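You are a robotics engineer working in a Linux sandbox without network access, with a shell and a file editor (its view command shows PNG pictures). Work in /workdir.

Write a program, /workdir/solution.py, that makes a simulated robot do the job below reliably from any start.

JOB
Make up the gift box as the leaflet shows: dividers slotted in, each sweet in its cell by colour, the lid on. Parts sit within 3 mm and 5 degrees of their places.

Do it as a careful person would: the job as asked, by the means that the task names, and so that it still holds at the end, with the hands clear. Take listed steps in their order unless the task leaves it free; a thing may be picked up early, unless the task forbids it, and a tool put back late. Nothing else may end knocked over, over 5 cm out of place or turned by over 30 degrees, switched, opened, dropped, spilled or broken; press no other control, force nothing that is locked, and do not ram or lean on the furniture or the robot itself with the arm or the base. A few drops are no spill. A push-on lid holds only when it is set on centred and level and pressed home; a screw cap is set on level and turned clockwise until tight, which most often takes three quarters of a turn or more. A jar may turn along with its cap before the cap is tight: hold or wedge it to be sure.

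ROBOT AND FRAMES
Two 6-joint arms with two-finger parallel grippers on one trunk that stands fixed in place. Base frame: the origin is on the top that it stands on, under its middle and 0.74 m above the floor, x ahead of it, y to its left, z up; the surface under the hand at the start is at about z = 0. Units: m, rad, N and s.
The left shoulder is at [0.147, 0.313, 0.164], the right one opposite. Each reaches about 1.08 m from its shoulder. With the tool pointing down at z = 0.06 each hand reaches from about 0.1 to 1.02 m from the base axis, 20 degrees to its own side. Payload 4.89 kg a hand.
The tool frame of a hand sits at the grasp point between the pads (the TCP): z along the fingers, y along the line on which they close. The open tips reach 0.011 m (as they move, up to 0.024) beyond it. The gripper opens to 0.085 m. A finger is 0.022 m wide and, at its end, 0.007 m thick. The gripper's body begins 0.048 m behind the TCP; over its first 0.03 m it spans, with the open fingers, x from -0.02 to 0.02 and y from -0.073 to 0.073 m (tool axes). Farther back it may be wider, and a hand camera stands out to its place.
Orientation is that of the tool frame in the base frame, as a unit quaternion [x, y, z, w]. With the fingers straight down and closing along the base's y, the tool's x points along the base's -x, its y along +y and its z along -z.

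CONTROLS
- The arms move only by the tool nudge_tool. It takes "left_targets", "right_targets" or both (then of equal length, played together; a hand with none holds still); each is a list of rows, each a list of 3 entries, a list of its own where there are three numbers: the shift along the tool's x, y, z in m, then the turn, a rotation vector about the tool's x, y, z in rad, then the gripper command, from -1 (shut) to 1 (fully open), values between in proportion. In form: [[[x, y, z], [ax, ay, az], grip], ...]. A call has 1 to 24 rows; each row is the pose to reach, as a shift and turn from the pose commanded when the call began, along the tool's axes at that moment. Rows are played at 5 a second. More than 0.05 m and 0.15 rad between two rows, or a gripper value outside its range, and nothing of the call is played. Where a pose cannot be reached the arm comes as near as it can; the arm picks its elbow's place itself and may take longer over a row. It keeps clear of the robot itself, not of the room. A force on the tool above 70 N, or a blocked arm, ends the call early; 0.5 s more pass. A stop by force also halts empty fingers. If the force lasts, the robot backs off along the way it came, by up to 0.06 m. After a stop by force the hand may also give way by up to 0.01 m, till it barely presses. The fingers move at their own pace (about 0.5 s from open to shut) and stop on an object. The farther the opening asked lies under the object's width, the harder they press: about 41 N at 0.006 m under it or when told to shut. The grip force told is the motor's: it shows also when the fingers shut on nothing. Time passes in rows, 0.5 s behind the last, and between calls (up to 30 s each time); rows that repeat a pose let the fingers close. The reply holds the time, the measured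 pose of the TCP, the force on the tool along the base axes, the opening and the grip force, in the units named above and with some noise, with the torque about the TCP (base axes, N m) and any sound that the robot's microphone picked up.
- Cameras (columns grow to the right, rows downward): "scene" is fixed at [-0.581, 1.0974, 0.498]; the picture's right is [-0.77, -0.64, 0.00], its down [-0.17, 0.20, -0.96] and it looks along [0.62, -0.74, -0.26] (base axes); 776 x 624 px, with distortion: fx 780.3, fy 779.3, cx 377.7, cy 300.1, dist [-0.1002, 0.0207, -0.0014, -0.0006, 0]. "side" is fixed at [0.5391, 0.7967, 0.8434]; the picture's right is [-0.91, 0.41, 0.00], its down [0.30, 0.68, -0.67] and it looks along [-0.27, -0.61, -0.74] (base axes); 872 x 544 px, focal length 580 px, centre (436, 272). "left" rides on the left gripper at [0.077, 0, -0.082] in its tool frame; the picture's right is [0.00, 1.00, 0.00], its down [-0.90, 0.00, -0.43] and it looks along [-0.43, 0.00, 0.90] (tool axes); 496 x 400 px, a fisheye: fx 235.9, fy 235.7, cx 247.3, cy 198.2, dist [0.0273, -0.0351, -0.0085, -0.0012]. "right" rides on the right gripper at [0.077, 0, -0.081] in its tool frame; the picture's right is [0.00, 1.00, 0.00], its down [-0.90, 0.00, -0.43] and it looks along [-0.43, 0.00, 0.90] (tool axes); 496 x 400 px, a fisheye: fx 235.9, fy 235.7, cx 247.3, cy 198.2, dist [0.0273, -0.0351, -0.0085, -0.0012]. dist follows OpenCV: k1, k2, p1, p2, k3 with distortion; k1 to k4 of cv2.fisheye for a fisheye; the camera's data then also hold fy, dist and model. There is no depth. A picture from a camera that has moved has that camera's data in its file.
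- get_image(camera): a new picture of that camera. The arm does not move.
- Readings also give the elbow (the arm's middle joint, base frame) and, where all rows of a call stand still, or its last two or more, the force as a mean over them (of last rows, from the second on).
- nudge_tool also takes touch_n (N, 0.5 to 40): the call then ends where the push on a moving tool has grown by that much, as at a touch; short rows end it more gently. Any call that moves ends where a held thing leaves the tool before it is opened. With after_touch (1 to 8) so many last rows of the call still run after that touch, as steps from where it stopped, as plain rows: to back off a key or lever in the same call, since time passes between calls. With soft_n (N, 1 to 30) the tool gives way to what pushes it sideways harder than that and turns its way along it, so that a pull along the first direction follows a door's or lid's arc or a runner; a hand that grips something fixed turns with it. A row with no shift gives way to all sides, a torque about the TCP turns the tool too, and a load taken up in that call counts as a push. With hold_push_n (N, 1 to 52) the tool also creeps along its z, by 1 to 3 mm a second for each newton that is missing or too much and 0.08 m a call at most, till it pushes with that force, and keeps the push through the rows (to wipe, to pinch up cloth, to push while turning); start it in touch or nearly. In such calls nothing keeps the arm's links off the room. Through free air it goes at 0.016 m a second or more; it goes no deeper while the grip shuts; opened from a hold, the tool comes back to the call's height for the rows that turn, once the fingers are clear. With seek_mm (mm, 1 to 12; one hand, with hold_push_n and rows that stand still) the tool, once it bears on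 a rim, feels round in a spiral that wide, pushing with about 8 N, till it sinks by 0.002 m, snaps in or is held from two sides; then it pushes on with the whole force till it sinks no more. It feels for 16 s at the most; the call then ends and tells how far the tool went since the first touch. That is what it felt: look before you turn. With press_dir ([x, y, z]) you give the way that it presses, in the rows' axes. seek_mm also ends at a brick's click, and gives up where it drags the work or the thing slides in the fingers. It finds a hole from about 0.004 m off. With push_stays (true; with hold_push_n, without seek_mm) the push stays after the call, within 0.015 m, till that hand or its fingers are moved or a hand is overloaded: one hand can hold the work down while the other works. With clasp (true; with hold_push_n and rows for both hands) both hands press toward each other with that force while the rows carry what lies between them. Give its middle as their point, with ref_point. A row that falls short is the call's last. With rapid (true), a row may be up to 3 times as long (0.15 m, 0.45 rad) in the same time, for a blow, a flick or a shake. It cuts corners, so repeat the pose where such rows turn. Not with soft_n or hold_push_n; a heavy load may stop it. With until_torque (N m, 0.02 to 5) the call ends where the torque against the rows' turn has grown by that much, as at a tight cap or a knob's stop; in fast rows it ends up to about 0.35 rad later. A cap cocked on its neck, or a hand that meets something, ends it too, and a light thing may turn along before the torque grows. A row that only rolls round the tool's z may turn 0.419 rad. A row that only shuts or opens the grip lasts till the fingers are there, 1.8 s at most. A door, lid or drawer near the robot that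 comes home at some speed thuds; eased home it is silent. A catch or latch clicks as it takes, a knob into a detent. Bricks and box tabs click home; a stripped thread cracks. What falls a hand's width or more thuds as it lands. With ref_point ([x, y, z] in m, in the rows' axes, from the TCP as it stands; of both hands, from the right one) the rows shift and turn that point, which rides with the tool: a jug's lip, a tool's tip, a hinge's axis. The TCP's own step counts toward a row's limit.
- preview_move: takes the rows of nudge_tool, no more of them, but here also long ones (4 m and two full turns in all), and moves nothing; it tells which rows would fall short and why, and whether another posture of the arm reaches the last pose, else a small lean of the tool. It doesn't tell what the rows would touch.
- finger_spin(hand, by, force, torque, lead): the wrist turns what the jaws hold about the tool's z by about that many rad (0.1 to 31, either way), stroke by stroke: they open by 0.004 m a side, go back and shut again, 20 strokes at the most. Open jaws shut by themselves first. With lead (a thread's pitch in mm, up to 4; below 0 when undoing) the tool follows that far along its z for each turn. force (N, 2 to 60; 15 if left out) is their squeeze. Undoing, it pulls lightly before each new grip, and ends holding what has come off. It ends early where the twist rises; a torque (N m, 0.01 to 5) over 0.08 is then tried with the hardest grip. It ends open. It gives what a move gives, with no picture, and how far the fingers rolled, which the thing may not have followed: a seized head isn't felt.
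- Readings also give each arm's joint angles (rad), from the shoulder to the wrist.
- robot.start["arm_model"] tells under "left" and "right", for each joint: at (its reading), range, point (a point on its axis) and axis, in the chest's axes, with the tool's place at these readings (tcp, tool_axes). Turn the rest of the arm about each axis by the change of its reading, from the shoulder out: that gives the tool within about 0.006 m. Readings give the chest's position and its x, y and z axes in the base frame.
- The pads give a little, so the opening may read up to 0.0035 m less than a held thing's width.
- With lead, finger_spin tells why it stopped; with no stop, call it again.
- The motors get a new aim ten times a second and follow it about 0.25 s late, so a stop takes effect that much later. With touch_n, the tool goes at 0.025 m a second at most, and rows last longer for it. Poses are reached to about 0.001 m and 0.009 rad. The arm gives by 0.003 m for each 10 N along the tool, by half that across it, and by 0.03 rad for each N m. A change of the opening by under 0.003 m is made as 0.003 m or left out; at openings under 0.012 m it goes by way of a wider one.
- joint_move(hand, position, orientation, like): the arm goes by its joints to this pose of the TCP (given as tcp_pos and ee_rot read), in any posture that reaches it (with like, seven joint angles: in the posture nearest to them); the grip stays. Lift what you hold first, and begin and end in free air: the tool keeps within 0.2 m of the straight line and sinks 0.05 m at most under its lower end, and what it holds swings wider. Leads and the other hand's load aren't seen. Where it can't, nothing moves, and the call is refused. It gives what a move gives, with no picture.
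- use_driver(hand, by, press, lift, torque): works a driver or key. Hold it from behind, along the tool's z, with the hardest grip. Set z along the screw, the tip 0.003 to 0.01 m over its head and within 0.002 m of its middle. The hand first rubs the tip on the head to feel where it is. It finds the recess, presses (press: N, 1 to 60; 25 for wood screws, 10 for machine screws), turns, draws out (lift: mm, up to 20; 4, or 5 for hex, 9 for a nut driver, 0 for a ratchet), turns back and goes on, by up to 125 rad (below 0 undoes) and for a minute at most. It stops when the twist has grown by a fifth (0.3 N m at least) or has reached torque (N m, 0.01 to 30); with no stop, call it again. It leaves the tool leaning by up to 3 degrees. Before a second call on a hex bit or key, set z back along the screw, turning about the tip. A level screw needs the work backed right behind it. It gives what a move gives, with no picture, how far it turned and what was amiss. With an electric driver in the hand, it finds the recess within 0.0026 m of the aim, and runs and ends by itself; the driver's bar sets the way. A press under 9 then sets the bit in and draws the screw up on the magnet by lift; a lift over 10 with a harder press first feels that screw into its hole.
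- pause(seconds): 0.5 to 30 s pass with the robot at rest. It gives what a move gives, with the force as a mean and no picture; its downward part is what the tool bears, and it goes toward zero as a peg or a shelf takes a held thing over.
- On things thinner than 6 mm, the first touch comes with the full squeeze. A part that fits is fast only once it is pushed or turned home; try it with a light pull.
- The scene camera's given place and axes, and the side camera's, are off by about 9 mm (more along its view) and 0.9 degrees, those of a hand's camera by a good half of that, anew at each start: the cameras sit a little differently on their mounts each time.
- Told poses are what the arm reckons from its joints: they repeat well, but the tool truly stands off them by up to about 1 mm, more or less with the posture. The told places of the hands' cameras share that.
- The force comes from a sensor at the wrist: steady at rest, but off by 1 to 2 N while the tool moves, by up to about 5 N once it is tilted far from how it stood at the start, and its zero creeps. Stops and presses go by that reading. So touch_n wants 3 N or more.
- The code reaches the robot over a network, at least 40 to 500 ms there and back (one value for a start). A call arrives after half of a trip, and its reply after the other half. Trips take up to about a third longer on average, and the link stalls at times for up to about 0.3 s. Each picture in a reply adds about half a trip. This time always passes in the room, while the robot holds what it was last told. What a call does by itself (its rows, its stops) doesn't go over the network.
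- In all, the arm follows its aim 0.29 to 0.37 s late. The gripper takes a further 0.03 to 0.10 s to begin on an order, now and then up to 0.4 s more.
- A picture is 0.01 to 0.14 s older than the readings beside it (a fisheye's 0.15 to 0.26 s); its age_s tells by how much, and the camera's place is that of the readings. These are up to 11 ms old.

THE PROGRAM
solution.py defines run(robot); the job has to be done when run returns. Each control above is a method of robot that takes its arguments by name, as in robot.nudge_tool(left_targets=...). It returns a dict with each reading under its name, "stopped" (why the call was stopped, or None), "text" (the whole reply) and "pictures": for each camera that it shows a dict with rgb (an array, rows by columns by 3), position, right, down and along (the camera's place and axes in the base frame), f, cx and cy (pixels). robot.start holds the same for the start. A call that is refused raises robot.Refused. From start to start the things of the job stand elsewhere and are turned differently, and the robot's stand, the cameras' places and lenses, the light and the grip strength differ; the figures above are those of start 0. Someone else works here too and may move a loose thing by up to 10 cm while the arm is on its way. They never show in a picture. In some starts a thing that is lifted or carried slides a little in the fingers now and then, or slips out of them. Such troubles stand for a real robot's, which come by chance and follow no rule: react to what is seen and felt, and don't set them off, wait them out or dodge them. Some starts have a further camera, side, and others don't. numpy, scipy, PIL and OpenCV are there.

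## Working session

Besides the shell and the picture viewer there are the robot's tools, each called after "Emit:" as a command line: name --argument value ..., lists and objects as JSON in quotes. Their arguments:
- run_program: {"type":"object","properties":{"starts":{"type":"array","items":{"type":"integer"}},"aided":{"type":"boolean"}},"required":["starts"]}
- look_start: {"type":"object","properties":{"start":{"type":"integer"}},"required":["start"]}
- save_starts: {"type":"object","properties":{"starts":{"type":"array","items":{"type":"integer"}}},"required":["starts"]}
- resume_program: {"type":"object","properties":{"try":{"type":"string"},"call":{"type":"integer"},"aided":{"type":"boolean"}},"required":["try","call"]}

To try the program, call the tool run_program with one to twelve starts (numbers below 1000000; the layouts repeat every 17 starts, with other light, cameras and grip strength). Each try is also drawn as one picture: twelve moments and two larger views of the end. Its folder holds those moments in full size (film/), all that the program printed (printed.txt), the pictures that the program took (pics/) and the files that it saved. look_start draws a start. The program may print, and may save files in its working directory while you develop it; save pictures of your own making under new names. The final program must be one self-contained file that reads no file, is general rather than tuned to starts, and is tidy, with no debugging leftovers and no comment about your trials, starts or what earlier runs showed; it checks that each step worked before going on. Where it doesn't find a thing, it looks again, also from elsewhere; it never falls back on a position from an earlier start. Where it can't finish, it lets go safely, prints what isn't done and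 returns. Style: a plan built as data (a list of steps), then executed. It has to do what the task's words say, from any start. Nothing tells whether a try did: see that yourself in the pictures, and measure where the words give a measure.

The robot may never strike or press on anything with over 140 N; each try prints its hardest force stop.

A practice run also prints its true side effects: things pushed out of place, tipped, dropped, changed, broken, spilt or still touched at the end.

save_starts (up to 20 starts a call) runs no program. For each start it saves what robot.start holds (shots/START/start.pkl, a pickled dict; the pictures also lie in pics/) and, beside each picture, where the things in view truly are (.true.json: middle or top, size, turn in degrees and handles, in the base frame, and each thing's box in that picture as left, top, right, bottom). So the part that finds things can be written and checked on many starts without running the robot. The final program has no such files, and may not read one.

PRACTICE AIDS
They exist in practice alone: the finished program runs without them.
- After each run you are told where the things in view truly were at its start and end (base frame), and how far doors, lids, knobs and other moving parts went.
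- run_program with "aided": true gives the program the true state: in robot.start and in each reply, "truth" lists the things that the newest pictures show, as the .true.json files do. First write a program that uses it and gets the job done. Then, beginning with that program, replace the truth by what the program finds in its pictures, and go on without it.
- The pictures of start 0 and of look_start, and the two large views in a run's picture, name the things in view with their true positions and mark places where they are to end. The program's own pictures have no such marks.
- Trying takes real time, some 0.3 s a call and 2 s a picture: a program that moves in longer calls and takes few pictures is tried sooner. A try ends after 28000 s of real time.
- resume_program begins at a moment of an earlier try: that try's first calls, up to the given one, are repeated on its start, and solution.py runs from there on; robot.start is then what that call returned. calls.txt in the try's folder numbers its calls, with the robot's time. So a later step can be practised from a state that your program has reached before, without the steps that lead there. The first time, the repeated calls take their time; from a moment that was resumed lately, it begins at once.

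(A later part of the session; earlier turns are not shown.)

```bash
cd /workdir; cat job.py
```

```text
# ---------------------------------------------------------------- the job

LANE_X = 0.32
CARRY_HEIGHT = BOX_RIM + 0.012
HIGH = 0.33
SWEET_GRIP = 0.03
SWEET_OPEN, SWEET_HOLD, SWEET_FREE = 0.053, 0.038, 0.043
CELL_DIAGONAL = np.radians(38.7)
HANDLE_GRIP = 0.0355


def spot(x, y, z, yaw=0.0, lean=0.0):
    return Pose(np.array([x, y, z]), yaw, lean)


BOX_SPOTS = [spot(0.38, -0.03, 0.28, 0, -0.2), spot(0.36, 0.08, 0.25, -0.5, -0.3), spot(0.36, -0.14, 0.25, 0.5, -0.3)]
RACK_SPOTS = [spot(0.29, -0.25, 0.26, 0, -0.3), spot(0.38, -0.33, 0.26, 0, -0.3), spot(0.3, -0.2, 0.18, -0.8, -0.1),
              spot(0.38, -0.42, 0.18, 0.3, -0.5)]
LID_SPOTS = [spot(0.5, -0.38, 0.28), spot(0.42, -0.3, 0.22, -0.5), spot(0.45, -0.48, 0.22, 0.5)]
TRAY_SPOTS = [spot(0.36, 0.3, 0.22, 0, -0.3)] + [spot(x, y, 0.1, 0, -0.1) for x, y in (
    (0.33, 0.3), (0.33, 0.18), (0.41, 0.24), (0.41, 0.36), (0.34, 0.43), (0.42, 0.48), (0.25, 0.2))]


def swing(way, size, turned=0.0):
    """Steps to and fro, ending where they began."""
    return [(*(t * size * way), t * turned) for t in (0.33, 0.67, 1, 0.5, 0, -0.33, -0.67, -1, -0.5, 0, 0, 0)]


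def circle(size):
    return [(*(size * heading(a)), 0) for a in np.arange(13) * np.pi / 6] + [(0, 0, 0, 0)] * 3


class Job:
    def __init__(self, robot):
        self.left, self.right = Hand(robot, "left"), Hand(robot, "right")
        self.box = None
        self.dividers = []
        self.sweets = []
        self.vacated = []

    # ------------------------------------------------------------ moving about

    def park(self, hand):
        height = max(hand.pose.pos[2], 0.15)
        side = spot(0.38, hand.sign * 0.55, 0.3)
        hand.go(hand.pose.at_height(height), side)

    def clear_hands(self):
        for hand in (self.right, self.left):
            self.park(hand)

    def raise_hands(self):
        for hand in (self.right, self.left):
            hand.go(hand.pose.at_height(HIGH))
            hand.go(spot(0.38, hand.sign * 0.55, HIGH))

    def travel(self, hand, pose):
        """Goes to the pose, over everything on the table."""
        height = max(pose.pos[2], 0.1)
        hand.go(hand.pose.at_height(max(hand.pose.pos[2], 0.1)), pose.at_height(height), pose)

    def search(self, hand, spots, what, find):
        for pose in spots:
            if hand.can_go(hand.pose.at_height(max(hand.pose.pos[2], 0.1)), pose):
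                self.travel(hand, pose)
                found = find(hand.look())
                if found:
                    return found
        raise Trouble(f"{what} was not found")

    def sink(self, hand, floor, careful, wiggles, push=3.5):
        """Lowers the tool till it meets something at about the height `floor`. Stopped higher up,
        it plays the wiggles in turn. It goes by millimetres near the heights in `careful`."""
        hand.lower(0)
        free, wiggles = hand.force[2], list(wiggles)
        while hand.pose.pos[2] > floor - 0.006:
            height = hand.pose.pos[2]
            pushing = hand.force[2] - free
            note('sink', hand.pose.pos * 1000, pushing, hand.torque)
            if pushing < push:
                near = any(-0.003 < height - z < 0.006 for z in (*careful, floor)) or height < floor
                hand.lower(0.001 if near or pushing > 1.5 else 0.0035)
            elif height < floor + 0.002:
                return
            elif wiggles:
                note('wiggle', len(wiggles))
                hand.nudge(wiggles.pop(0))
            else:
                raise Trouble(f"it sticks {1000 * (height - floor):.0f} mm above its place")
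        raise Trouble("it met nothing where it should sit")

    # ------------------------------------------------------------ the box

    def locate_box(self, hand):
        fit = self.search(hand, BOX_SPOTS, "the box", lambda view: find_box(view, (0.33, -0.03), 0.25))
        box = Frame.flat(*fit.frame.pos[:2], fit.frame.yaw)
        self.box = box.facing(self.box.yaw if self.box else 0)

    def track_box(self, view):
        """Measures the box anew. False if it is no longer where it was."""
        fit = fit_outline([view], BOX_TOP, self.box)
        note('track', fit.support, fit.count, self.box.to_local(fit.frame.pos) * 1000, wrap(fit.frame.yaw - self.box.yaw))
        if fit.support < 0.6 or fit.count < 40:
            return False
        self.box = fit.frame
        return True

    def in_box(self, point, margin=0.0):
        return bool(np.all(np.abs(self.box.to_local(point)[:2]) < BOX_HALF + margin))

    def calibrate(self, side):
        """Measures how the hand's camera sits, by looking at the empty box from several sides."""
        hand = getattr(self, side)
        hand.camera.mount = hand.camera.told
        self.locate_box(hand)
        yaw = hand.easy_yaw(self.box.pos, self.box.yaw, np.pi / 2)
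        views = []
        for quarters, height, lean in ((0, 0.09, 0), (-1, 0.09, 0), (0, 0.2, -0.4), (1, 0.12, -0.3)):
            hand.go(Pose(self.box.pos + height * UP, yaw + quarters * np.pi / 2, lean))
            views.append(hand.look())
        fit = fit_outline(views, EMPTY_BOX, self.box, reaches=(12, 8, 4, 2.5, 2, 1.5), calibrate=True)
        note('calib', fit.support, hand.camera.mount.pos)
        if fit.support < 0.8:
            raise Trouble("the pictures of the box do not agree")
        hand.camera.calibrated, self.box = True, fit.frame

    def bring(self, hand, held, place, via=None):
        """Carries a part to just above `place`, a frame in the box. `held` is the part in the tool's frame."""
        def above(height):
            part = self.box @ place
            frame = replace(part, pos=np.array([*part.pos[:2], height])) @ held.inverse()
            pose = Pose.of(frame, 0)
            return replace(pose, yaw=hand.easy_yaw(pose.pos, pose.yaw, 2 * np.pi))
        return above

    # ------------------------------------------------------------ dividers

    def spot_dividers(self, view):
        for kind in DIVIDER:
            for score, frame in find_dividers(view, kind, (0.23, -0.28), 0.25):
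                if not self.in_box(frame.pos, 0.01):
                    self.dividers.append((score, kind, frame))
        self.dividers.sort(key=lambda entry: -entry[0])

    def next_divider(self, kind):
        def known(least):
            return [frame for score, its_kind, frame in self.dividers if its_kind == kind and score > least]

        looks = 0

        def find(view):
            nonlocal looks
            looks += 1
            self.spot_dividers(view)
            return looks > 1 and known(0)

        frame = (known(0) or self.search(self.right, RACK_SPOTS, f"a {kind} divider", find))[0]
        self.dividers = [entry for entry in self.dividers if not alike(entry[2], frame, 0.1)]
        return frame

    def divider_grip(self, kind, divider):
        """A way to take the divider that the arm can reach: the tool in the divider's frame, and the way there."""
        hand = self.right
        ways = [(0, 0), (-0.26, 0), (0.26, 0), (-0.26, 0.008), (-0.5, 0.004)]
        if kind == "long":
            ways += [(-0.26, 0.03), (-0.5, 0.03), (-0.65, 0.035), (-0.78, 0.035)]
        easy = hand.easy_yaw(divider.pos, divider.yaw)
        other = easy - np.pi * np.sign(easy - hand.neutral_yaw(divider.pos))
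        for lean, along in ways:
            for yaw in (easy, other, 2 * easy - other):
                part = divider.facing(yaw)
                grip = spot(along, 0, 0.0075 + 0.0245 * np.cos(lean) + 0.004 * abs(lean), 0, lean).frame
                pose = Pose.of(part @ grip, yaw)
                hover = pose.shifted((CARRY_HEIGHT - RACK_FLOOR) * UP)
                lane = replace(hover, pos=np.array([LANE_X, max(hover.pos[1], -0.25), hover.pos[2]]))
                inward = 0.004 * (hand.base - pose.pos) / np.linalg.norm(hand.base - pose.pos)
                route = [hand.pose.at_height(max(hand.pose.pos[2], 0.1)), lane, hover]
                if abs(yaw - hand.neutral_yaw(divider.pos)) < 3.3 and hand.can_go(*route, pose.shifted(inward), hover.shifted(inward)):
                    note('grip', lean, along, yaw)
                    return part, grip, route
        raise Trouble(f"the {kind} divider is out of reach")

    def take_divider(self, kind):
        hand = self.right
        part, grip, route = self.divider_grip(kind, self.next_divider(kind))
        hand.asked_opening = 0.024
        hand.go(*route)
        for height in (0.03, 0.0):
            fit = fit_outline([hand.look()], DIVIDER[kind], part, (0.003, 0.01, 0, 0, 0, 0.05), (4, 3, 2, 1.5))
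            note('divider', fit.support, fit.count, part.to_local(fit.frame.pos) * 1000, wrap(fit.frame.yaw - part.yaw))
            if fit.support < 0.5:
                self.dividers = []
                raise Trouble(f"the {kind} divider is not where it was seen")
            part = fit.frame
            pose = Pose.of(part @ grip, hand.pose.yaw)
            if height:
                hand.settle(pose.shifted(height * UP))
        hand.go(pose, stride=0.005, touch_n=6)
        hand.set_opening(0)
        if not 0.002 < hand.opening < 0.006:
            raise Trouble(f"the fingers missed the {kind} divider")
        held = hand.tool.inverse() @ part
        hand.go(route[2], stride=0.01)
        held = self.measure_held(hand.look(), DIVIDER[kind], held, (0.003, 0.002, 0, 0, 0, 0.02))
        hand.go(route[1])
        return held

    def measure_held(self, view, outline, held, freedom):
        fit = fit_outline([view], outline, view.tool @ held, freedom, (4, 3, 2, 1.5))
        new = view.tool.inverse() @ fit.frame
        step = held.inverse() @ new
        note('held', fit.support, fit.count, step.pos * 1000, turn_vector(step.rot))
        return new

    def over(self, hand, place, held, height):
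        """The pose that holds a part level over `place`, a frame in the box, with its foot at that height."""
        part = self.box @ replace(place, pos=np.array([*place.pos[:2], height]))
        pose = Pose.of(part @ held.inverse(), 0)
        return replace(pose, yaw=hand.easy_yaw(pose.pos, pose.yaw, 2 * np.pi))

    def best_place(self, hand, places, held, cost):
        """Of several ways to set a part down in the box, the best one that the arm can reach."""
        for place in sorted(places, key=lambda place: cost(self.over(hand, place, held, 0))):
            if hand.can_go(self.over(hand, place, held, CARRY_HEIGHT), self.over(hand, place, held, BOX_FLOOR)):
                return place
        raise Trouble("its place in the box is out of reach")

    def slot_divider(self, kind, side):
        hand = self.right
        held = self.take_divider(kind)
        x, y, yaw = (0, side * GROOVE[1], 0) if kind == "long" else (side * GROOVE[0], 0, np.pi / 2)
        place = self.best_place(hand, [Frame.flat(x, y, yaw + k * np.pi) for k in (0, 1)], held, lambda pose: (
            abs(pose.yaw - hand.neutral_yaw(pose.pos)) - 6 * pose.lean * np.cos(pose.yaw)))
        hand.go(self.over(hand, place, held, CARRY_HEIGHT))
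        for height in (BOX_RIM + 0.005, BOX_RIM + 0.003):
            view = hand.look()
            if not self.track_box(view):
                raise Trouble("the box has been moved")
            held = self.measure_held(view, DIVIDER[kind], held, (0.003, 0.002, 0, 0, 0, 0.02))
            hand.settle(self.over(hand, place, held, height))
        heights = [self.over(hand, place, held, z).pos[2] for z in (BOX_FLOOR, BOX_RIM, BOX_FLOOR + DIVIDER_HEIGHT)]
        along, across = heading(hand.pose.yaw), heading(hand.pose.yaw + np.pi / 2)
        wiggles = [swing(across, 0.0015), swing(along, 0.0015), swing(across, 0.0025), circle(0.002),
                   swing(along, 0.003), swing(across, 0, 0.02), circle(0.003)]
        self.sink(hand, heights[0], heights[1:2 + (kind == "short")], wiggles)
        note('home', (hand.pose.pos[2] - heights[0]) * 1000)
        hand.set_opening(0.016)
        hand.go(hand.pose.shifted(0.06 * UP), stride=0.015)
        self.track_box(hand.look())

    # ------------------------------------------------------------ sweets

    def spot_sweets(self, view, centre=(0.33, 0.3), radius=0.28):
        """Brings the list of loose sweets up to date, and gives those that this picture shows."""
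        seen = [sweet for sweet in find_sweets(view, centre, radius, TRAY_FLOOR + SWEET_HEIGHT)
                if not self.in_box(sweet.top, 0.02)]
        self.sweets = seen + [old for old in self.sweets if all(apart(old.top, new.top) > 0.03 for new in seen)]
        return seen

    def next_sweet(self, colour):
        def known():
            return [sweet for sweet in self.sweets if sweet.colour == colour]

        def find(view):
            self.spot_sweets(view)
            return known()

        sweets = known() or self.search(self.left, TRAY_SPOTS, f"a {colour} sweet", find)
        sweet = max(sweets, key=lambda sweet: min(sweet.contrast, 0.6) + apart(sweet.top, self.left.base))
        self.sweets.remove(sweet)
        return sweet

    def finger_room(self, top, yaw):
        """How far the open fingers, closing across that heading, would be from the other sweets."""
        frame = Frame.flat(*top[:2], yaw)
        gaps = [np.abs(frame.to_local(other.top)[:2]) - [0.011, SWEET_OPEN / 2 + 0.012]
                for other in self.sweets if apart(other.top, top) > 0.02]
        return min([np.linalg.norm(np.maximum(gap, 0)) - SWEET_WIDTH / 2 for gap in gaps] + [0.01])

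    def sweet_route(self, top, leans):
        hand = self.left
        outward = np.arctan2(*(top - hand.base)[1::-1])
        for lean in leans:
            middle = outward if lean else hand.neutral_yaw(top)
            turns = np.radians([0, 20, -20, 40, -40] + ([] if lean else [60, -60, 80, -80]))
            for yaw in sorted(middle + turns, key=lambda yaw: -round(self.finger_room(top, yaw) / 0.004))[:3]:
                pose = self.sweet_pose(top, yaw, lean)
                hover = pose.shifted((CARRY_HEIGHT - TRAY_FLOOR) * UP)
                route = [hand.pose.at_height(max(hand.pose.pos[2], 0.09)), hover]
                if hand.can_go(*route, pose.shifted(-0.004 * heading(outward)), hover.shifted(-0.004 * heading(outward))):
                    return route
        return None

    @staticmethod
    def sweet_pose(top, yaw, lean):
        """The tool's pose with the pads on the widest part of the sweet."""
        waist = top - (SWEET_HEIGHT - 0.0135) * UP
        fingers = Pose(waist, yaw, lean).frame.rot[:, 2]
        return Pose(waist - (SWEET_GRIP - 0.0135) * fingers, yaw, lean)

    def see_sweet(self, view, top, radius):
        found = find_sweets(view, top, radius, top[2])
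        return min(found, key=lambda sweet: apart(sweet.top, top), default=None)

    def take_sweet(self, sweet):
        hand = self.left
        route = self.sweet_route(sweet.top, (0, -0.3, -0.5, -0.7))
        if not route:
            raise Trouble(f"the {sweet.colour} sweet is out of reach")
        hand.asked_opening = SWEET_OPEN
        hand.go(*route)
        yaw, lean = route[-1].yaw, route[-1].lean
        for height in (0.03, 0.0):
            seen = self.spot_sweets(hand.look(), sweet.top, 0.12)
            same = [new for new in seen if new.colour == sweet.colour and apart(new.top, sweet.top) < 0.012]
            if not same:
                raise Trouble(f"the {sweet.colour} sweet is not where it was seen")
            note('sweet', sweet.colour, lean, (same[0].top - sweet.top) * 1000, same[0].contrast, len(seen))
            sweet = same[0]
            self.sweets.remove(sweet)
            if height:
                hand.settle(self.sweet_pose(sweet.top, yaw, lean).shifted(height * UP), 0.0012)
        hand.go(self.sweet_pose(sweet.top, yaw, lean), stride=0.004, touch_n=4)
        hand.set_opening(SWEET_HOLD)
        note('hold', hand.opening, hand.squeeze)
        if hand.squeeze < 0.8:
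            raise Trouble(f"the fingers missed the {sweet.colour} sweet")
        held = hand.tool.to_local(sweet.top)
        self.vacated.append(sweet.top)
        hand.go(hand.pose.shifted((CARRY_HEIGHT - TRAY_FLOOR) * UP), stride=0.01)
        return held

    def set_down(self, floor):
        """Lowers the held sweet till the tool is at that height or it stands."""
        hand = self.left
        hand.lower(0)
        free = hand.force[2]
        while hand.pose.pos[2] > floor and hand.force[2] - free < 1.5:
            hand.lower(np.clip((hand.pose.pos[2] - floor) / 3, 0.001, 0.004))
            note('down', hand.pose.pos * 1000, hand.force[2] - free, hand.opening, hand.squeeze)

    def let_go(self):
        hand = self.left
        hand.set_opening(SWEET_FREE)
        hand.nudge([(0, 0, z, 0) for z in np.linspace(0.005, 0.05, 10)] + [(0, 0, 0.05, 0)])

    def place_sweet(self, colour, column, row):
        hand = self.left
        held = self.take_sweet(self.next_sweet(colour))
        if abs(hand.pose.lean) > 0.1:
            free = [top for top in self.vacated if all(apart(top, other.top) > 0.06 for other in self.sweets)]
            top = max(free, key=lambda top: apart(top, hand.base))
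            pose = self.sweet_pose(top, hand.pose.yaw, hand.pose.lean)
            hand.go(pose.at_height(hand.pose.pos[2]), pose.shifted(0.012 * UP))
            self.set_down(pose.pos[2] - 0.001)
            self.let_go()
            held = self.take_sweet(Sweet(colour, top, 1.0))
        cell = np.array([column * CELL[0], row * CELL[1], 0])
        places = [Frame.flat(*cell[:2], np.pi / 2 + side * CELL_DIAGONAL + k * np.pi) for side in (1, -1) for k in (0, 1)]

        def foot(top):
            level = spot(0, 0, 0).frame
            return Frame(top - SWEET_HEIGHT * level.rot.T @ UP, level.rot.T)

        place = self.best_place(hand, places, foot(held), lambda pose: (
            abs(pose.yaw - hand.neutral_yaw(pose.pos)) - 15 * heading(pose.yaw) @ (pose.pos - self.box.pos)))
        hand.go(self.over(hand, place, foot(held), CARRY_HEIGHT))
        view = hand.look()
        if not self.track_box(view):
            raise Trouble("the box has been moved")
        seen = self.see_sweet(view, view.tool.to_world(held), 0.02)
        note('in hand', seen and (view.tool.to_local(seen.top) - held) * 1000, hand.opening, hand.squeeze)
        if hand.squeeze < 0.8 and not seen:
            raise Trouble("the sweet has slipped out")
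        hand.settle(self.over(hand, place, foot(held), 0.036), 0.001)
        hand.go(self.over(hand, place, foot(held), 0.019), stride=0.003, touch_n=3)
        self.set_down(self.over(hand, place, foot(held), BOX_FLOOR - 0.001).pos[2])
        view = hand.look()
        top = self.box.to_world(cell + (BOX_FLOOR + SWEET_HEIGHT) * UP)
        seen = self.see_sweet(view, top, 0.02)
        note('standing', seen and (self.box.to_local(seen.top) - cell) * 1000, hand.pose.pos[2])
        self.let_go()
        view = hand.look()
        self.track_box(view)
        top = self.box.to_world(cell + (BOX_FLOOR + SWEET_HEIGHT) * UP)
        seen = self.see_sweet(view, top, 0.02)
        note('placed', seen and (seen.colour, (self.box.to_local(seen.top) - cell) * 1000))

    # ------------------------------------------------------------ the lid

    def put_lid_on(self):
        hand = self.right
        yaw = hand.easy_yaw(self.box.pos, self.box.yaw)
        self.travel(hand, Pose(self.box.pos + 0.11 * UP, yaw))
        view = hand.look()
        self.track_box(view)
        lid = self.search(hand, LID_SPOTS, "the lid", lambda view: find_lid(view, (0.5, -0.35), 0.25)).frame
        yaw = hand.easy_yaw(lid.pos, lid.yaw)
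        lid = lid.facing(yaw)
        hand.asked_opening = 0.035
        self.travel(hand, Pose(lid.pos + 0.11 * UP, yaw))
        for height in (0.03, 0.0):
            fit = fit_outline([hand.look()], LID, lid)
            note('lid', fit.support, fit.count, lid.to_local(fit.frame.pos) * 1000, wrap(fit.frame.yaw - lid.yaw))
            if fit.support < 0.5:
                raise Trouble("the lid is not where it was seen")
            lid = fit.frame
            pose = Pose.of(lid @ spot(0, 0, HANDLE_GRIP).frame, yaw)
            if height:
                hand.settle(pose.shifted(height * UP))
        hand.go(pose, stride=0.005, touch_n=6)
        hand.set_opening(0)
        if not 0.011 < hand.opening < 0.017:
            raise Trouble("the fingers missed the lid's handle")
        held = hand.tool.inverse() @ lid
        hand.go(hand.pose.shifted(CARRY_HEIGHT * UP), stride=0.01)
        freedom = (0.003, 0.002, 0.002, 0.01, 0.03, 0.02)
        held = self.measure_held(hand.look(), LID, held, freedom)
        hand.go(replace(hand.pose, pos=np.array([LANE_X + 0.03, hand.pose.pos[1], hand.pose.pos[2]])))
        place = self.best_place(hand, [Frame.flat(0, 0, k * np.pi) for k in (0, 1)], held,
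                                lambda pose: abs(pose.yaw - hand.neutral_yaw(pose.pos)))
        hover = self.over(hand, place, held, CARRY_HEIGHT)
        hand.go(replace(hover, pos=np.array([LANE_X, hover.pos[1] - 0.1, hover.pos[2]])))
        keep = self.box
        self.track_box(hand.look()); self.box = keep
        hand.go(self.over(hand, place, held, BOX_RIM + 0.03))
        self.track_box(hand.look()); self.box = keep
        hand.go(self.over(hand, place, held, BOX_RIM + 0.008))
        held = self.measure_held(hand.look(), LID, held, freedom)
        hand.settle(self.over(hand, place, held, BOX_RIM + 0.003))
        home = self.over(hand, place, held, BOX_RIM - PLUG_DEPTH).pos[2]
        still = np.zeros(3)
        wiggles = [circle(0.001), swing(still, 0, 0.012), circle(0.002), swing(still, 0, 0.025), circle(0.003)]
        self.sink(hand, home, [home + PLUG_DEPTH], wiggles, 5.0)
        for _ in range(5):
            hand.lower(0.001)
            note('press', (hand.pose.pos[2] - home) * 1000, hand.force, hand.torque)
        hand.lower(-0.005)
        hand.set_opening(0.035)
        hand.go(hand.pose.shifted(0.06 * UP), stride=0.015)
        fit = fit_outline([hand.look()], LID, self.box @ Frame.flat(0, 0, 0, BOX_RIM - PLUG_DEPTH), freedom)
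        note('lid on', fit.support, self.box.to_local(fit.frame.pos) * 1000, turn_vector(self.box.rot.T @ fit.frame.rot))


LEAFLET = [["pink", "green", "purple"],
           ["white", "yellow", "white"],
           ["purple", "green", "pink"]]

PLAN = [("raise the hands", Job.raise_hands, ()),
        ("look at the box with the left hand", Job.calibrate, ("left",)),
        ("clear the hands", Job.clear_hands, ()),
        ("look at the box with the right hand", Job.calibrate, ("right",)),
        *[(f"slot in a {kind} divider", Job.slot_divider, (kind, side)) for kind in ("long", "short") for side in (1, -1)],
        ("clear the hands", Job.clear_hands, ()),
        *[(f"put the {colour} sweet in row {row + 1}, cell {column + 1}", Job.place_sweet, (colour, column - 1, 1 - row))
          for row, colours in enumerate(LEAFLET) for column, colour in enumerate(colours)],
        ("clear the hands", Job.clear_hands, ()),
        ("put the lid on", Job.put_lid_on, ()),
        ("clear the hands", Job.clear_hands, ())]


def run(robot):
    job = Job(robot)
    for name, action, arguments in PLAN:
        for attempt in range(3):
            try:
                note('STEP', name)
                action(job, *arguments)
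                break
            except Trouble as trouble:
                print(f"{name}: {trouble}"); note('TROUBLE', str(trouble))
                for hand in (job.left, job.right):
                    if hand.pose.pos[2] < 0.2:
                        hand.look()
                        if hand.squeeze > 0.8 and hand.opening > 0.002:
                            return
                        hand.go(hand.pose.at_height(0.16), stride=0.01); hand.look()
        else:
            return
```

```bash
cd /workdir; cat dev.py; echo ------; cat held.py; echo ------; cat calls.py; echo ------; cat pics.py; echo -----; cat resume.py; echo -----; cat t2.py; ls runs | tail -40
```

```text
from lib import *
from geo import loadlog
from mont import mont
import pickle, json, glob
def toolof(r,side): return Frame(np.array(r[side+'_tcp_pos']),Rotation.from_quat(r[side+'_ee_rot']).as_matrix())
def views(run,cams=None):
    """{index: View}; cameras are built from the first picture of each side"""
    L=loadlog(run); cams={} if cams is None else cams; out={}; last=None
    for i,(n,kw,r) in enumerate(L):
        if 'left_tcp_pos' in r: last=r
        for side,p in r['pictures'].items():
            if side not in ('left','right'): continue
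            if side not in cams: cams[side]=Camera(p,toolof(last,side))
            v=View(p,cams[side],last[side+'_tcp_pos'],last[side+'_width']); v.side=side; v.truth=r.get('truth'); v.raw=p['rgb']; v.opening=last[side+'_width']
            if n=='get_image': out[i]=v
    return out,cams,L
def top(v,frame,hx,hy,cell,img=None):
    x,y=np.meshgrid(np.arange(-hx,hx,cell),np.arange(hy,-hy,-cell))
    uv=v.project(frame.to_world(np.stack([x,y,0*x],-1))).astype(np.float32)
    return cv2.remap(v.raw[...,::-1].copy() if img is None else img,uv[...,0],uv[...,1],cv2.INTER_CUBIC)
def draw(v,outline=None,frame=None,s=2,im=None,col=(0,255,0),gamma=0.8):
    if im is None: im=cv2.resize((255*(v.raw[...,::-1]/255.)**gamma).astype(np.uint8),None,fx=s,fy=s,interpolation=cv2.INTER_CUBIC)
    if outline is not None:
        for p in v.project(frame.to_world(outline.points if hasattr(outline,'points') else outline)):
            cv2.circle(im,(int((p[0]+.5)*s),int((p[1]+.5)*s)),1,col,-1)
    return im
def shot(s,side):
    S=pickle.load(open(f'shots/{s}/start.pkl','rb')); p=S['pictures'][side]
    v=View(p,Camera(p,toolof(S,side)),S[side+'_tcp_pos'],S[side+'_width']); v.raw=p['rgb']
    T=[]
    for fn in glob.glob(f'shots/{s}/pics/*.true.json'):
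        J=json.load(open(fn)); J=J if isinstance(J,list) else J.get('things',J)
        for t in J:
            if not any(u['name']==t['name'] and u['centre']==t['centre'] for u in T): T.append(t)
    v.truth=T
    return v
def err(frame,T,name):
    c=[t for t in T if t['name'].startswith(name)]
    if not c: return None
    t=min(c,key=lambda t:np.hypot(*(np.array(t['centre'][:2])-frame.pos[:2])))
    F=Frame.flat(*t['centre'][:2],np.radians(t['yaw']))
    return (F.to_local(frame.pos)[:2]*1000).round(1).tolist(),round(float(np.degrees(wrap(frame.yaw-F.yaw,np.pi))),1)
_cal={}
def survey(s):
    V,cams,L=views(f'runs/012_start{s}'); k=sorted(V); W=[V[i] for i in k]
    b=[t for t in W[3].truth if 'wooden' in t['name']][0]; box=Frame.flat(*b['centre'][:2],np.radians(b['yaw']))
    moved=s in (2,4,8,9,14)
    f=fit_outline(W[2:7] if moved else W[1:5],EMPTY_BOX,box,reaches=(12,8,4,2.5,2,1.5),calibrate=True)
    g=fit_outline(W[8:12],EMPTY_BOX,box,reaches=(12,8,4,2.5,2,1.5),calibrate=True)
    for c in cams.values(): c.calibrated=True
    for v in W: v.clear=v._clear_pixels(v.opening)
    return W
STARTS=[1, 2, 3, 4, 7, 8, 9, 10, 11, 12, 14, 15]
def jobviews(run):
    """views of a job run, calibrated from its own calibration pictures"""
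    V,cams,L=views(run); notes=open(run+'/notes.txt').read().splitlines()
    for line in notes:
        w=line.split()
        if len(w)>2 and w[1]=='calib' and float(w[2])>0.8:
            k=[i for i in sorted(V) if i<=int(w[0])][-4:]; W=[V[i] for i in k]
            f=find_box(W[2],(0.33,-0.03),0.25)
            if W[0].truth:
                b=[t for t in W[2].truth if 'wooden' in t['name']][0]; box=Frame.flat(*b['centre'][:2],np.radians(b['yaw']))
            else: box=Frame.flat(*f.frame.pos[:2],f.frame.yaw)
            fit_outline(W,EMPTY_BOX,box,reaches=(12,8,4,2.5,2,1.5),calibrate=True); W[0].camera.calibrated=True
    for v in V.values(): v.clear=v._clear_pixels(v.opening)
    return V,L
def drops():
    D=pickle.load(open('v/drops.pkl','rb'))
    for d in D:
        for v in d[4]: v.rgb=v.rgb.astype(np.float32); v.grey=v.rgb@GREY; v.log=np.log(v.rgb+8)
    return D
def stored(name):
    for run,i,d,png in pickle.load(open(name,'rb')):
        v=View.__new__(View); v.__dict__.update(d); v.raw=cv2.imdecode(png,1)
        v.rgb=cv2.GaussianBlur(v.raw.astype(np.float32),(0,0),0.6); v.grey=v.rgb@GREY; v.log=np.log(v.rgb+8); v.clear=v._clear_pixels(v.opening)
        yield run,i,v
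------
import sys
from dev import *
np.set_printoptions(precision=1,suppress=True,linewidth=200)
def held(run,verbose=True):
    L=loadlog(run); last=None
    for i,(n,kw,r) in enumerate(L):
        if 'left_tcp_pos' in r: last=r
        if n!='get_image' or not r.get('truth'): continue
        side=kw['camera']; T=toolof(last,side)
        t=min(r['truth'],key=lambda t:np.linalg.norm(np.array(t['centre'])-T.pos+0.015*UP))
        p=T.to_local(t['centre'])*1000
        if last[side+'_grip_force']>1 and np.linalg.norm(p)<60: print(i,t['name'][:12],p,'tilt',t['tilt'],'yaw',round(np.degrees(wrap(np.radians(t['yaw'])-T.yaw,np.pi))),'z',t['foot_top_z'],last[side+'_width'],last[side+'_grip_force'])
if __name__=='__main__': held(sys.argv[1])
------
import sys
from dev import *
np.set_printoptions(precision=1,suppress=True,linewidth=200)
L=loadlog(sys.argv[1]); side=sys.argv[4]; p=[np.array(r[side+"_tcp_pos"])*1000 for n,kw,r in L[:int(sys.argv[2])+1] if side+"_tcp_pos" in r][-1]
for i in range(int(sys.argv[2]),int(sys.argv[3])+1):
    n,kw,r=L[i]
    if n=='get_image': 
        if r.get('truth'):
            t=min(r['truth'],key=lambda t:np.linalg.norm(np.array(t['centre'])-p/1000+0.02*UP)); print(i,'img',t['name'][:12],t['centre'],t['yaw'],t['tilt'],t['foot_top_z'])
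        continue
    if n=='preview_move': print(i,'preview',r['text'][:150]); continue
    p=np.array(r[side+'_tcp_pos'])*1000; P=Pose.of(toolof(r,side),0); rows=kw.get(side+'_targets',[])
    print(i,n[:5],len(rows),'g%.4f'%((rows[-1][2]+1)*0.0425) if rows else '',p,'yaw %.2f lean %.2f'%(P.yaw,P.lean),r[side+'_wrist_force'],r[side+'_width'],r[side+'_grip_force'],(r['stopped'] or '')[:60],r.get('sound',''),[k for k in r if 'sound' in k or 'hear' in k])
------
import sys
from geo import *; from mont import mont
def pics(run):
    L=loadlog(run); return [(i,list(r['pictures'].values())[0]['rgb'][...,::-1].copy()) for i,(n,kw,r) in enumerate(L) if n=='get_image']
if __name__=='__main__':
    run=int(sys.argv[1]) if sys.argv[1].isdigit() else sys.argv[1]
    P=pics(run); print([i for i,_ in P])
    sel=eval('P['+sys.argv[2]+']') if ':' in sys.argv[2] else [p for p in P if p[0] in eval('['+sys.argv[2]+']')]
    mont([p[1] for p in sel],int(sys.argv[3]) if len(sys.argv)>3 else 4,sys.argv[5] if len(sys.argv)>5 else 'v/a.png',float(sys.argv[4]) if len(sys.argv)>4 else 1,[p[0] for p in sel])
-----

def resume(robot):
    if 'arm_model' in robot.start and 'left' in robot.start.get('pictures',{}) and 'right' in robot.start['pictures']: return
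    s = dict(robot.pause(seconds=0.5)); s['pictures'] = {}
    for c in ('left','right'): s['pictures'].update(robot.get_image(camera=c)['pictures'])
    s['arm_model'] = {'left': {'point': [[0.06,0.42,0]]}, 'right': {'point': [[0.06,-0.42,0]]}}
    robot.start = s
-----
from dev import *
np.set_printoptions(precision=2,suppress=True,linewidth=200)
R={}
for run,i,v in stored('v/divs.pkl'):
    t=v.truth[0]; kind=t['name'].split()[0]; held=v.opening<0.01
    P=Pose.of(v.tool,0); yaw=P.yaw if held else P.yaw+wrap(np.radians(t['yaw'])-P.yaw,np.pi)
    F=Frame.flat(*t['centre'][:2],yaw,t['centre'][2]-0.012); G=F.moved(np.array([0.003,0.001,0,0,0,0.005]))
    row=[]
    for O in (DIVIDER,SLAB):
        f=fit_outline([v],O[kind],G,(0,0.003,0,0,0,0.03),(4,3,2,1.5))
        row+=[f.support,F.to_local(f.frame.to_world([-0.05,0,0]))[1]*1000,wrap(f.frame.yaw-F.yaw)*1000]
    e=end_shift(v,kind,f.frame); row.append(np.nan if e is None else (e+0.003)*1000)
    R.setdefault((kind,held),[]).append(row)
    if held and not abs(row[-1])<1.2: print(run,i,kind,np.array(row),'lean %.2f'%P.lean)
for k,r in R.items():
    r=np.array(r); print(k,len(r),'\n mean',np.nanmean(r,0),'\n sd  ',np.nanstd(r,0),'\n min ',np.nanmin(r,0),'\n max ',np.nanmax(r,0))
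010_start0
011_start0
012_start1
012_start10
012_start11
012_start12
012_start14
012_start15
012_start2
012_start3
012_start4
012_start7
012_start8
012_start9
013_start0
014_start0
014_start1
014_start10
014_start11
014_start12
014_start15
014_start2
014_start3
014_start4
014_start7
014_start8
014_start9
015_start1
015_start11
015_start13
015_start14
015_start16
015_start2
015_start3
015_start5
015_start6
015_start7
015_start8
015_start9
016_start0
```

```bash
cd /workdir; ls runs/014_start0; cat runs/014_start0/notes.txt | cut -c1-120 | grep -v -E " (sink|down) " | head -120; for d in runs/014_start*; do echo $d; head -c 600 $d/printed.txt; done
```

```text
calls.txt
film
film.png
log.pkl
notes.txt
pics
printed.txt
solution.py
0 STEP raise the hands
4 STEP look at the box with the left hand
15 calib 0.963 [0.078,0.002,-0.081]
15 STEP clear the hands
17 STEP look at the box with the right hand
28 calib 0.954 [0.076,-0.003,-0.084]
28 STEP slot in a long divider
35 grip 0 0 1.498
38 divider 0.762 93 [2.6,-0.8,0.] -0.002
40 divider 0.803 98 [0.367,-0.207,0.] -0.001
44 held 0.938 60 [0.38,-0.184,-0.] [-0.,0.,0.004]
48 track 0.972 247 [0.021,-0.02,0.] -0.001
48 held 0.922 59 [-0.09,-0.,-0.] [-0.,0.,0.001]
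52 track 0.965 245 [0.046,0.045,0.] -0.000
52 held 0.891 57 [-0.088,-0.044,-0.] [0.,-0.,-0.001]
79 home 0.200
82 track 1.000 261 [0.063,0.337,0.] -0.001
82 STEP slot in a long divider
83 grip 0 0 1.497
85 divider 0.746 91 [2.,-0.4,0.] -0.003
87 divider 0.779 95 [0.13,-0.154,0.] 0.001
91 held 0.825 52 [-0.048,-0.052,-0.] [0.,0.,0.004]
95 track 0.980 248 [-0.7,-0.1,0.] 0.001
95 held 0.887 55 [-0.001,-0.035,0.] [-0.,0.,0.002]
99 track 0.968 242 [0.,0.176,0.] -0.002
99 held 0.905 57 [-0.142,-0.025,-0.] [-0.,-0.,-0.001]
127 home -0.200
130 track 0.992 257 [-0.031,0.12,0.] -0.003
130 STEP slot in a short divider
131 grip 0 0 1.498
133 divider 0.809 89 [2.1,-1.4,0.] -0.001
135 divider 0.845 93 [-0.332,0.256,0.] -0.002
139 held 0.925 49 [0.371,0.086,-0.] [-0.,-0.,0.012]
143 track 0.965 251 [0.7,-0.3,0.] -0.000
143 held 0.891 49 [0.165,-0.109,-0.] [0.,-0.,-0.001]
146 track 0.935 243 [-0.396,-0.221,0.] -0.000
146 held 0.927 51 [-0.008,-0.007,-0.] [0.,-0.,0.]
177 home 1.400
180 track 0.988 257 [0.077,0.235,0.] 0.000
180 STEP slot in a short divider
181 grip 0 0 1.498
183 divider 0.864 95 [1.4,-0.8,0.] 0.003
185 divider 0.845 93 [0.335,0.038,0.] -0.000
189 held 0.982 55 [-0.2,-0.8,0.] [-0.,-0.,0.01]
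193 track 0.958 251 [0.1,0.6,0.] 0.000
193 held 1.000 53 [-0.085,0.085,-0.] [0.,0.,0.]
196 track 0.962 250 [0.103,0.117,0.] 0.000
196 held 1.000 54 [-0.001,-0.011,-0.] [0.,0.,-0.]
225 home -0.100
228 track 0.989 261 [0.7,-0.2,0.] -0.003
228 STEP clear the hands
231 STEP put the pink sweet in row 1, cell 1
246 sweet pink 0 [1.,-0.9,0.] 1.303 6
248 sweet pink 0 [-0.052,0.179,0.] 1.307 5
250 hold 0.039 1.400
254 track 0.815 101 [0.4,1.,0.] 0.001
254 in hand [0.134,-0.138,0.001] 0.039 1.200
265 standing [0.8,0.,37.] 0.035
268 track 0.776 97 [-0.37,0.251,0.] 0.000
268 placed pink [0.7,-0.3,37.]
268 STEP put the green sweet in row 1, cell 2
271 sweet green 0 [0.6,0.4,0.] 1.289 4
273 sweet green 0 [-0.046,0.1,0.] 1.264 4
275 hold 0.040 6.000
279 track 0.900 215 [0.8,-1.1,0.] 0.002
279 in hand [-0.017,-0.135,0.] 0.040 5.200
290 standing [-0.1,0.3,37.] 0.036
293 track 0.983 235 [-0.019,0.076,0.] -0.000
293 placed green [0.1,-0.1,37.]
293 STEP put the purple sweet in row 1, cell 3
296 sweet purple 0 [-0.6,0.4,0.] 0.929 5
298 sweet purple 0 [0.16,-0.149,0.] 0.858 5
300 hold 0.040 3.700
304 track 0.913 188 [-0.313,-0.499,0.] -0.002
304 in hand [0.5,-0.1,0.] 0.040 4.000
316 standing [-0.2,-0.4,37.] 0.036
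319 track 0.964 189 [-0.108,-0.318,0.] 0.002
319 placed purple [0.3,-0.4,37.]
319 STEP put the white sweet in row 2, cell 1
322 sweet white 0 [0.,-0.7,0.] 1.154 2
324 sweet white 0 [0.331,0.047,0.] 1.094 2
326 hold 0.040 4.200
330 track 1.000 214 [-0.4,1.6,0.] -0.001
330 in hand [0.6,-0.1,0.] 0.040 4.300
341 standing [-0.3,0.4,37.] 0.036
344 track 1.000 212 [-0.143,-0.161,0.] -0.001
344 placed white [-0.1,0.3,37.]
344 STEP put the yellow sweet in row 2, cell 2
347 sweet yellow 0 [-0.313,0.392,0.] 1.657 3
350 sweet yellow 0 [-0.009,-0.048,0.] 1.723 3
352 hold 0.039 2.100
356 track 1.000 262 [0.151,-0.399,0.] -0.001
356 in hand [-0.008,0.233,0.] 0.039 1.800
367 standing [-0.2,-0.7,37.] 0.036
370 track 1.000 261 [0.086,-0.099,0.] 0.000
370 placed yellow [-0.4,-0.4,37.]
370 STEP put the white sweet in row 2, cell 3
373 sweet white 0 [-0.3,-0.5,0.] 1.135 4
375 sweet white 0 [0.354,-0.078,0.] 1.086 4
377 hold 0.040 4.400
381 track 0.914 202 [-0.3,-0.5,0.] 0.002
381 in hand [0.5,-0.2,-0.] 0.040 4.800
392 standing [-0.4,0.6,37.] 0.035
395 track 0.964 212 [0.8,0.1,0.] -0.002
395 placed white [-1.,0.5,37.]
395 STEP put the purple sweet in row 3, cell 1
398 sweet purple 0 [-1.,0.1,0.] 0.929 2
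400 sweet purple 0 [0.107,-0.362,0.] 0.914 2
402 hold 0.039 2.600
406 track 0.879 181 [-0.2,1.5,0.] 0.001
406 in hand [-0.203,0.314,0.002] 0.039 2.000
417 standing [-0.8,-0.8,37.] 0.036
420 track 0.944 185 [0.118,-0.11,0.] -0.001
420 placed purple [-0.3,-0.7,37.]
420 STEP put the green sweet in row 3, cell 2
427 sweet green -0.300 [0.9,0.8,0.] 1.240 1
429 sweet green -0.300 [-0.01,0.19,0.] 1.271 1
431 hold 0.040 4.900
446 sweet green 0 [-0.14,0.413,0.] 1.194 1
448 sweet green 0 [0.169,0.075,0.] 1.178 1
runs/014_start0
runs/014_start1
slot in a long divider: it sticks 13 mm above its place
runs/014_start10
slot in a long divider: the right hand was stopped: stopped in row 3 (right hand): the held thing left the tool; the commanded pose is now the measured one
slot in a long divider: a long divider was not found
slot in a long divider: a long divider was not found
runs/014_start11
put the yellow sweet in row 2, cell 2: the yellow sweet is not where it was seen
put the yellow sweet in row 2, cell 2: a yellow sweet was not found
put the yellow sweet in row 2, cell 2: the yellow sweet is not where it was seen
runs/014_start12
put the purple sweet in row 1, cell 3: the fingers missed the purple sweet
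put the white sweet in row 2, cell 3: the fingers missed the white sweet
put the white sweet in row 2, cell 3: the white sweet is not where it was seen
runs/014_start15
put the pink sweet in row 1, cell 1: the left hand was stopped: stopped in row 3 (left hand): the held thing left the tool; the commanded pose is now the measured one
runs/014_start2
put the pink sweet in row 1, cell 1: the fingers missed the pink sweet
put the purple sweet in row 1, cell 3: the fingers missed the purple sweet
put the purple sweet in row 1, cell 3: the left hand was stopped: stopped in row 3 (left hand): the held thing left the tool; the commanded pose is now the measured one
runs/014_start3
put the lid on: the lid is not where it was seen
runs/014_start4
slot in a long divider: the right hand was stopped: stopped in row 6 (right hand): the held thing left the tool; the commanded pose is now the measured one
slot in a long divider: the right hand was stopped: stopped in row 6 (right hand): the held thing left the tool; the commanded pose is now the measured one
slot in a long divider: a long divider was not found
slot in a long divider: a long divider was not found
runs/014_start7
slot in a long divider: the long divider is out of reach
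slot in a long divider: a long divider was not found
slot in a long divider: a long divider was not found
slot in a long divider: a long divider was not found
runs/014_start8
slot in a long divider: it sticks 18 mm above its place
runs/014_start9
slot in a long divider: the long divider is out of reach
slot in a long divider: the right hand was stopped: stopped in row 6 (right hand): the held thing left the tool; the commanded pose is now the measured one
slot in a long divider: the long divider is out of reach
```

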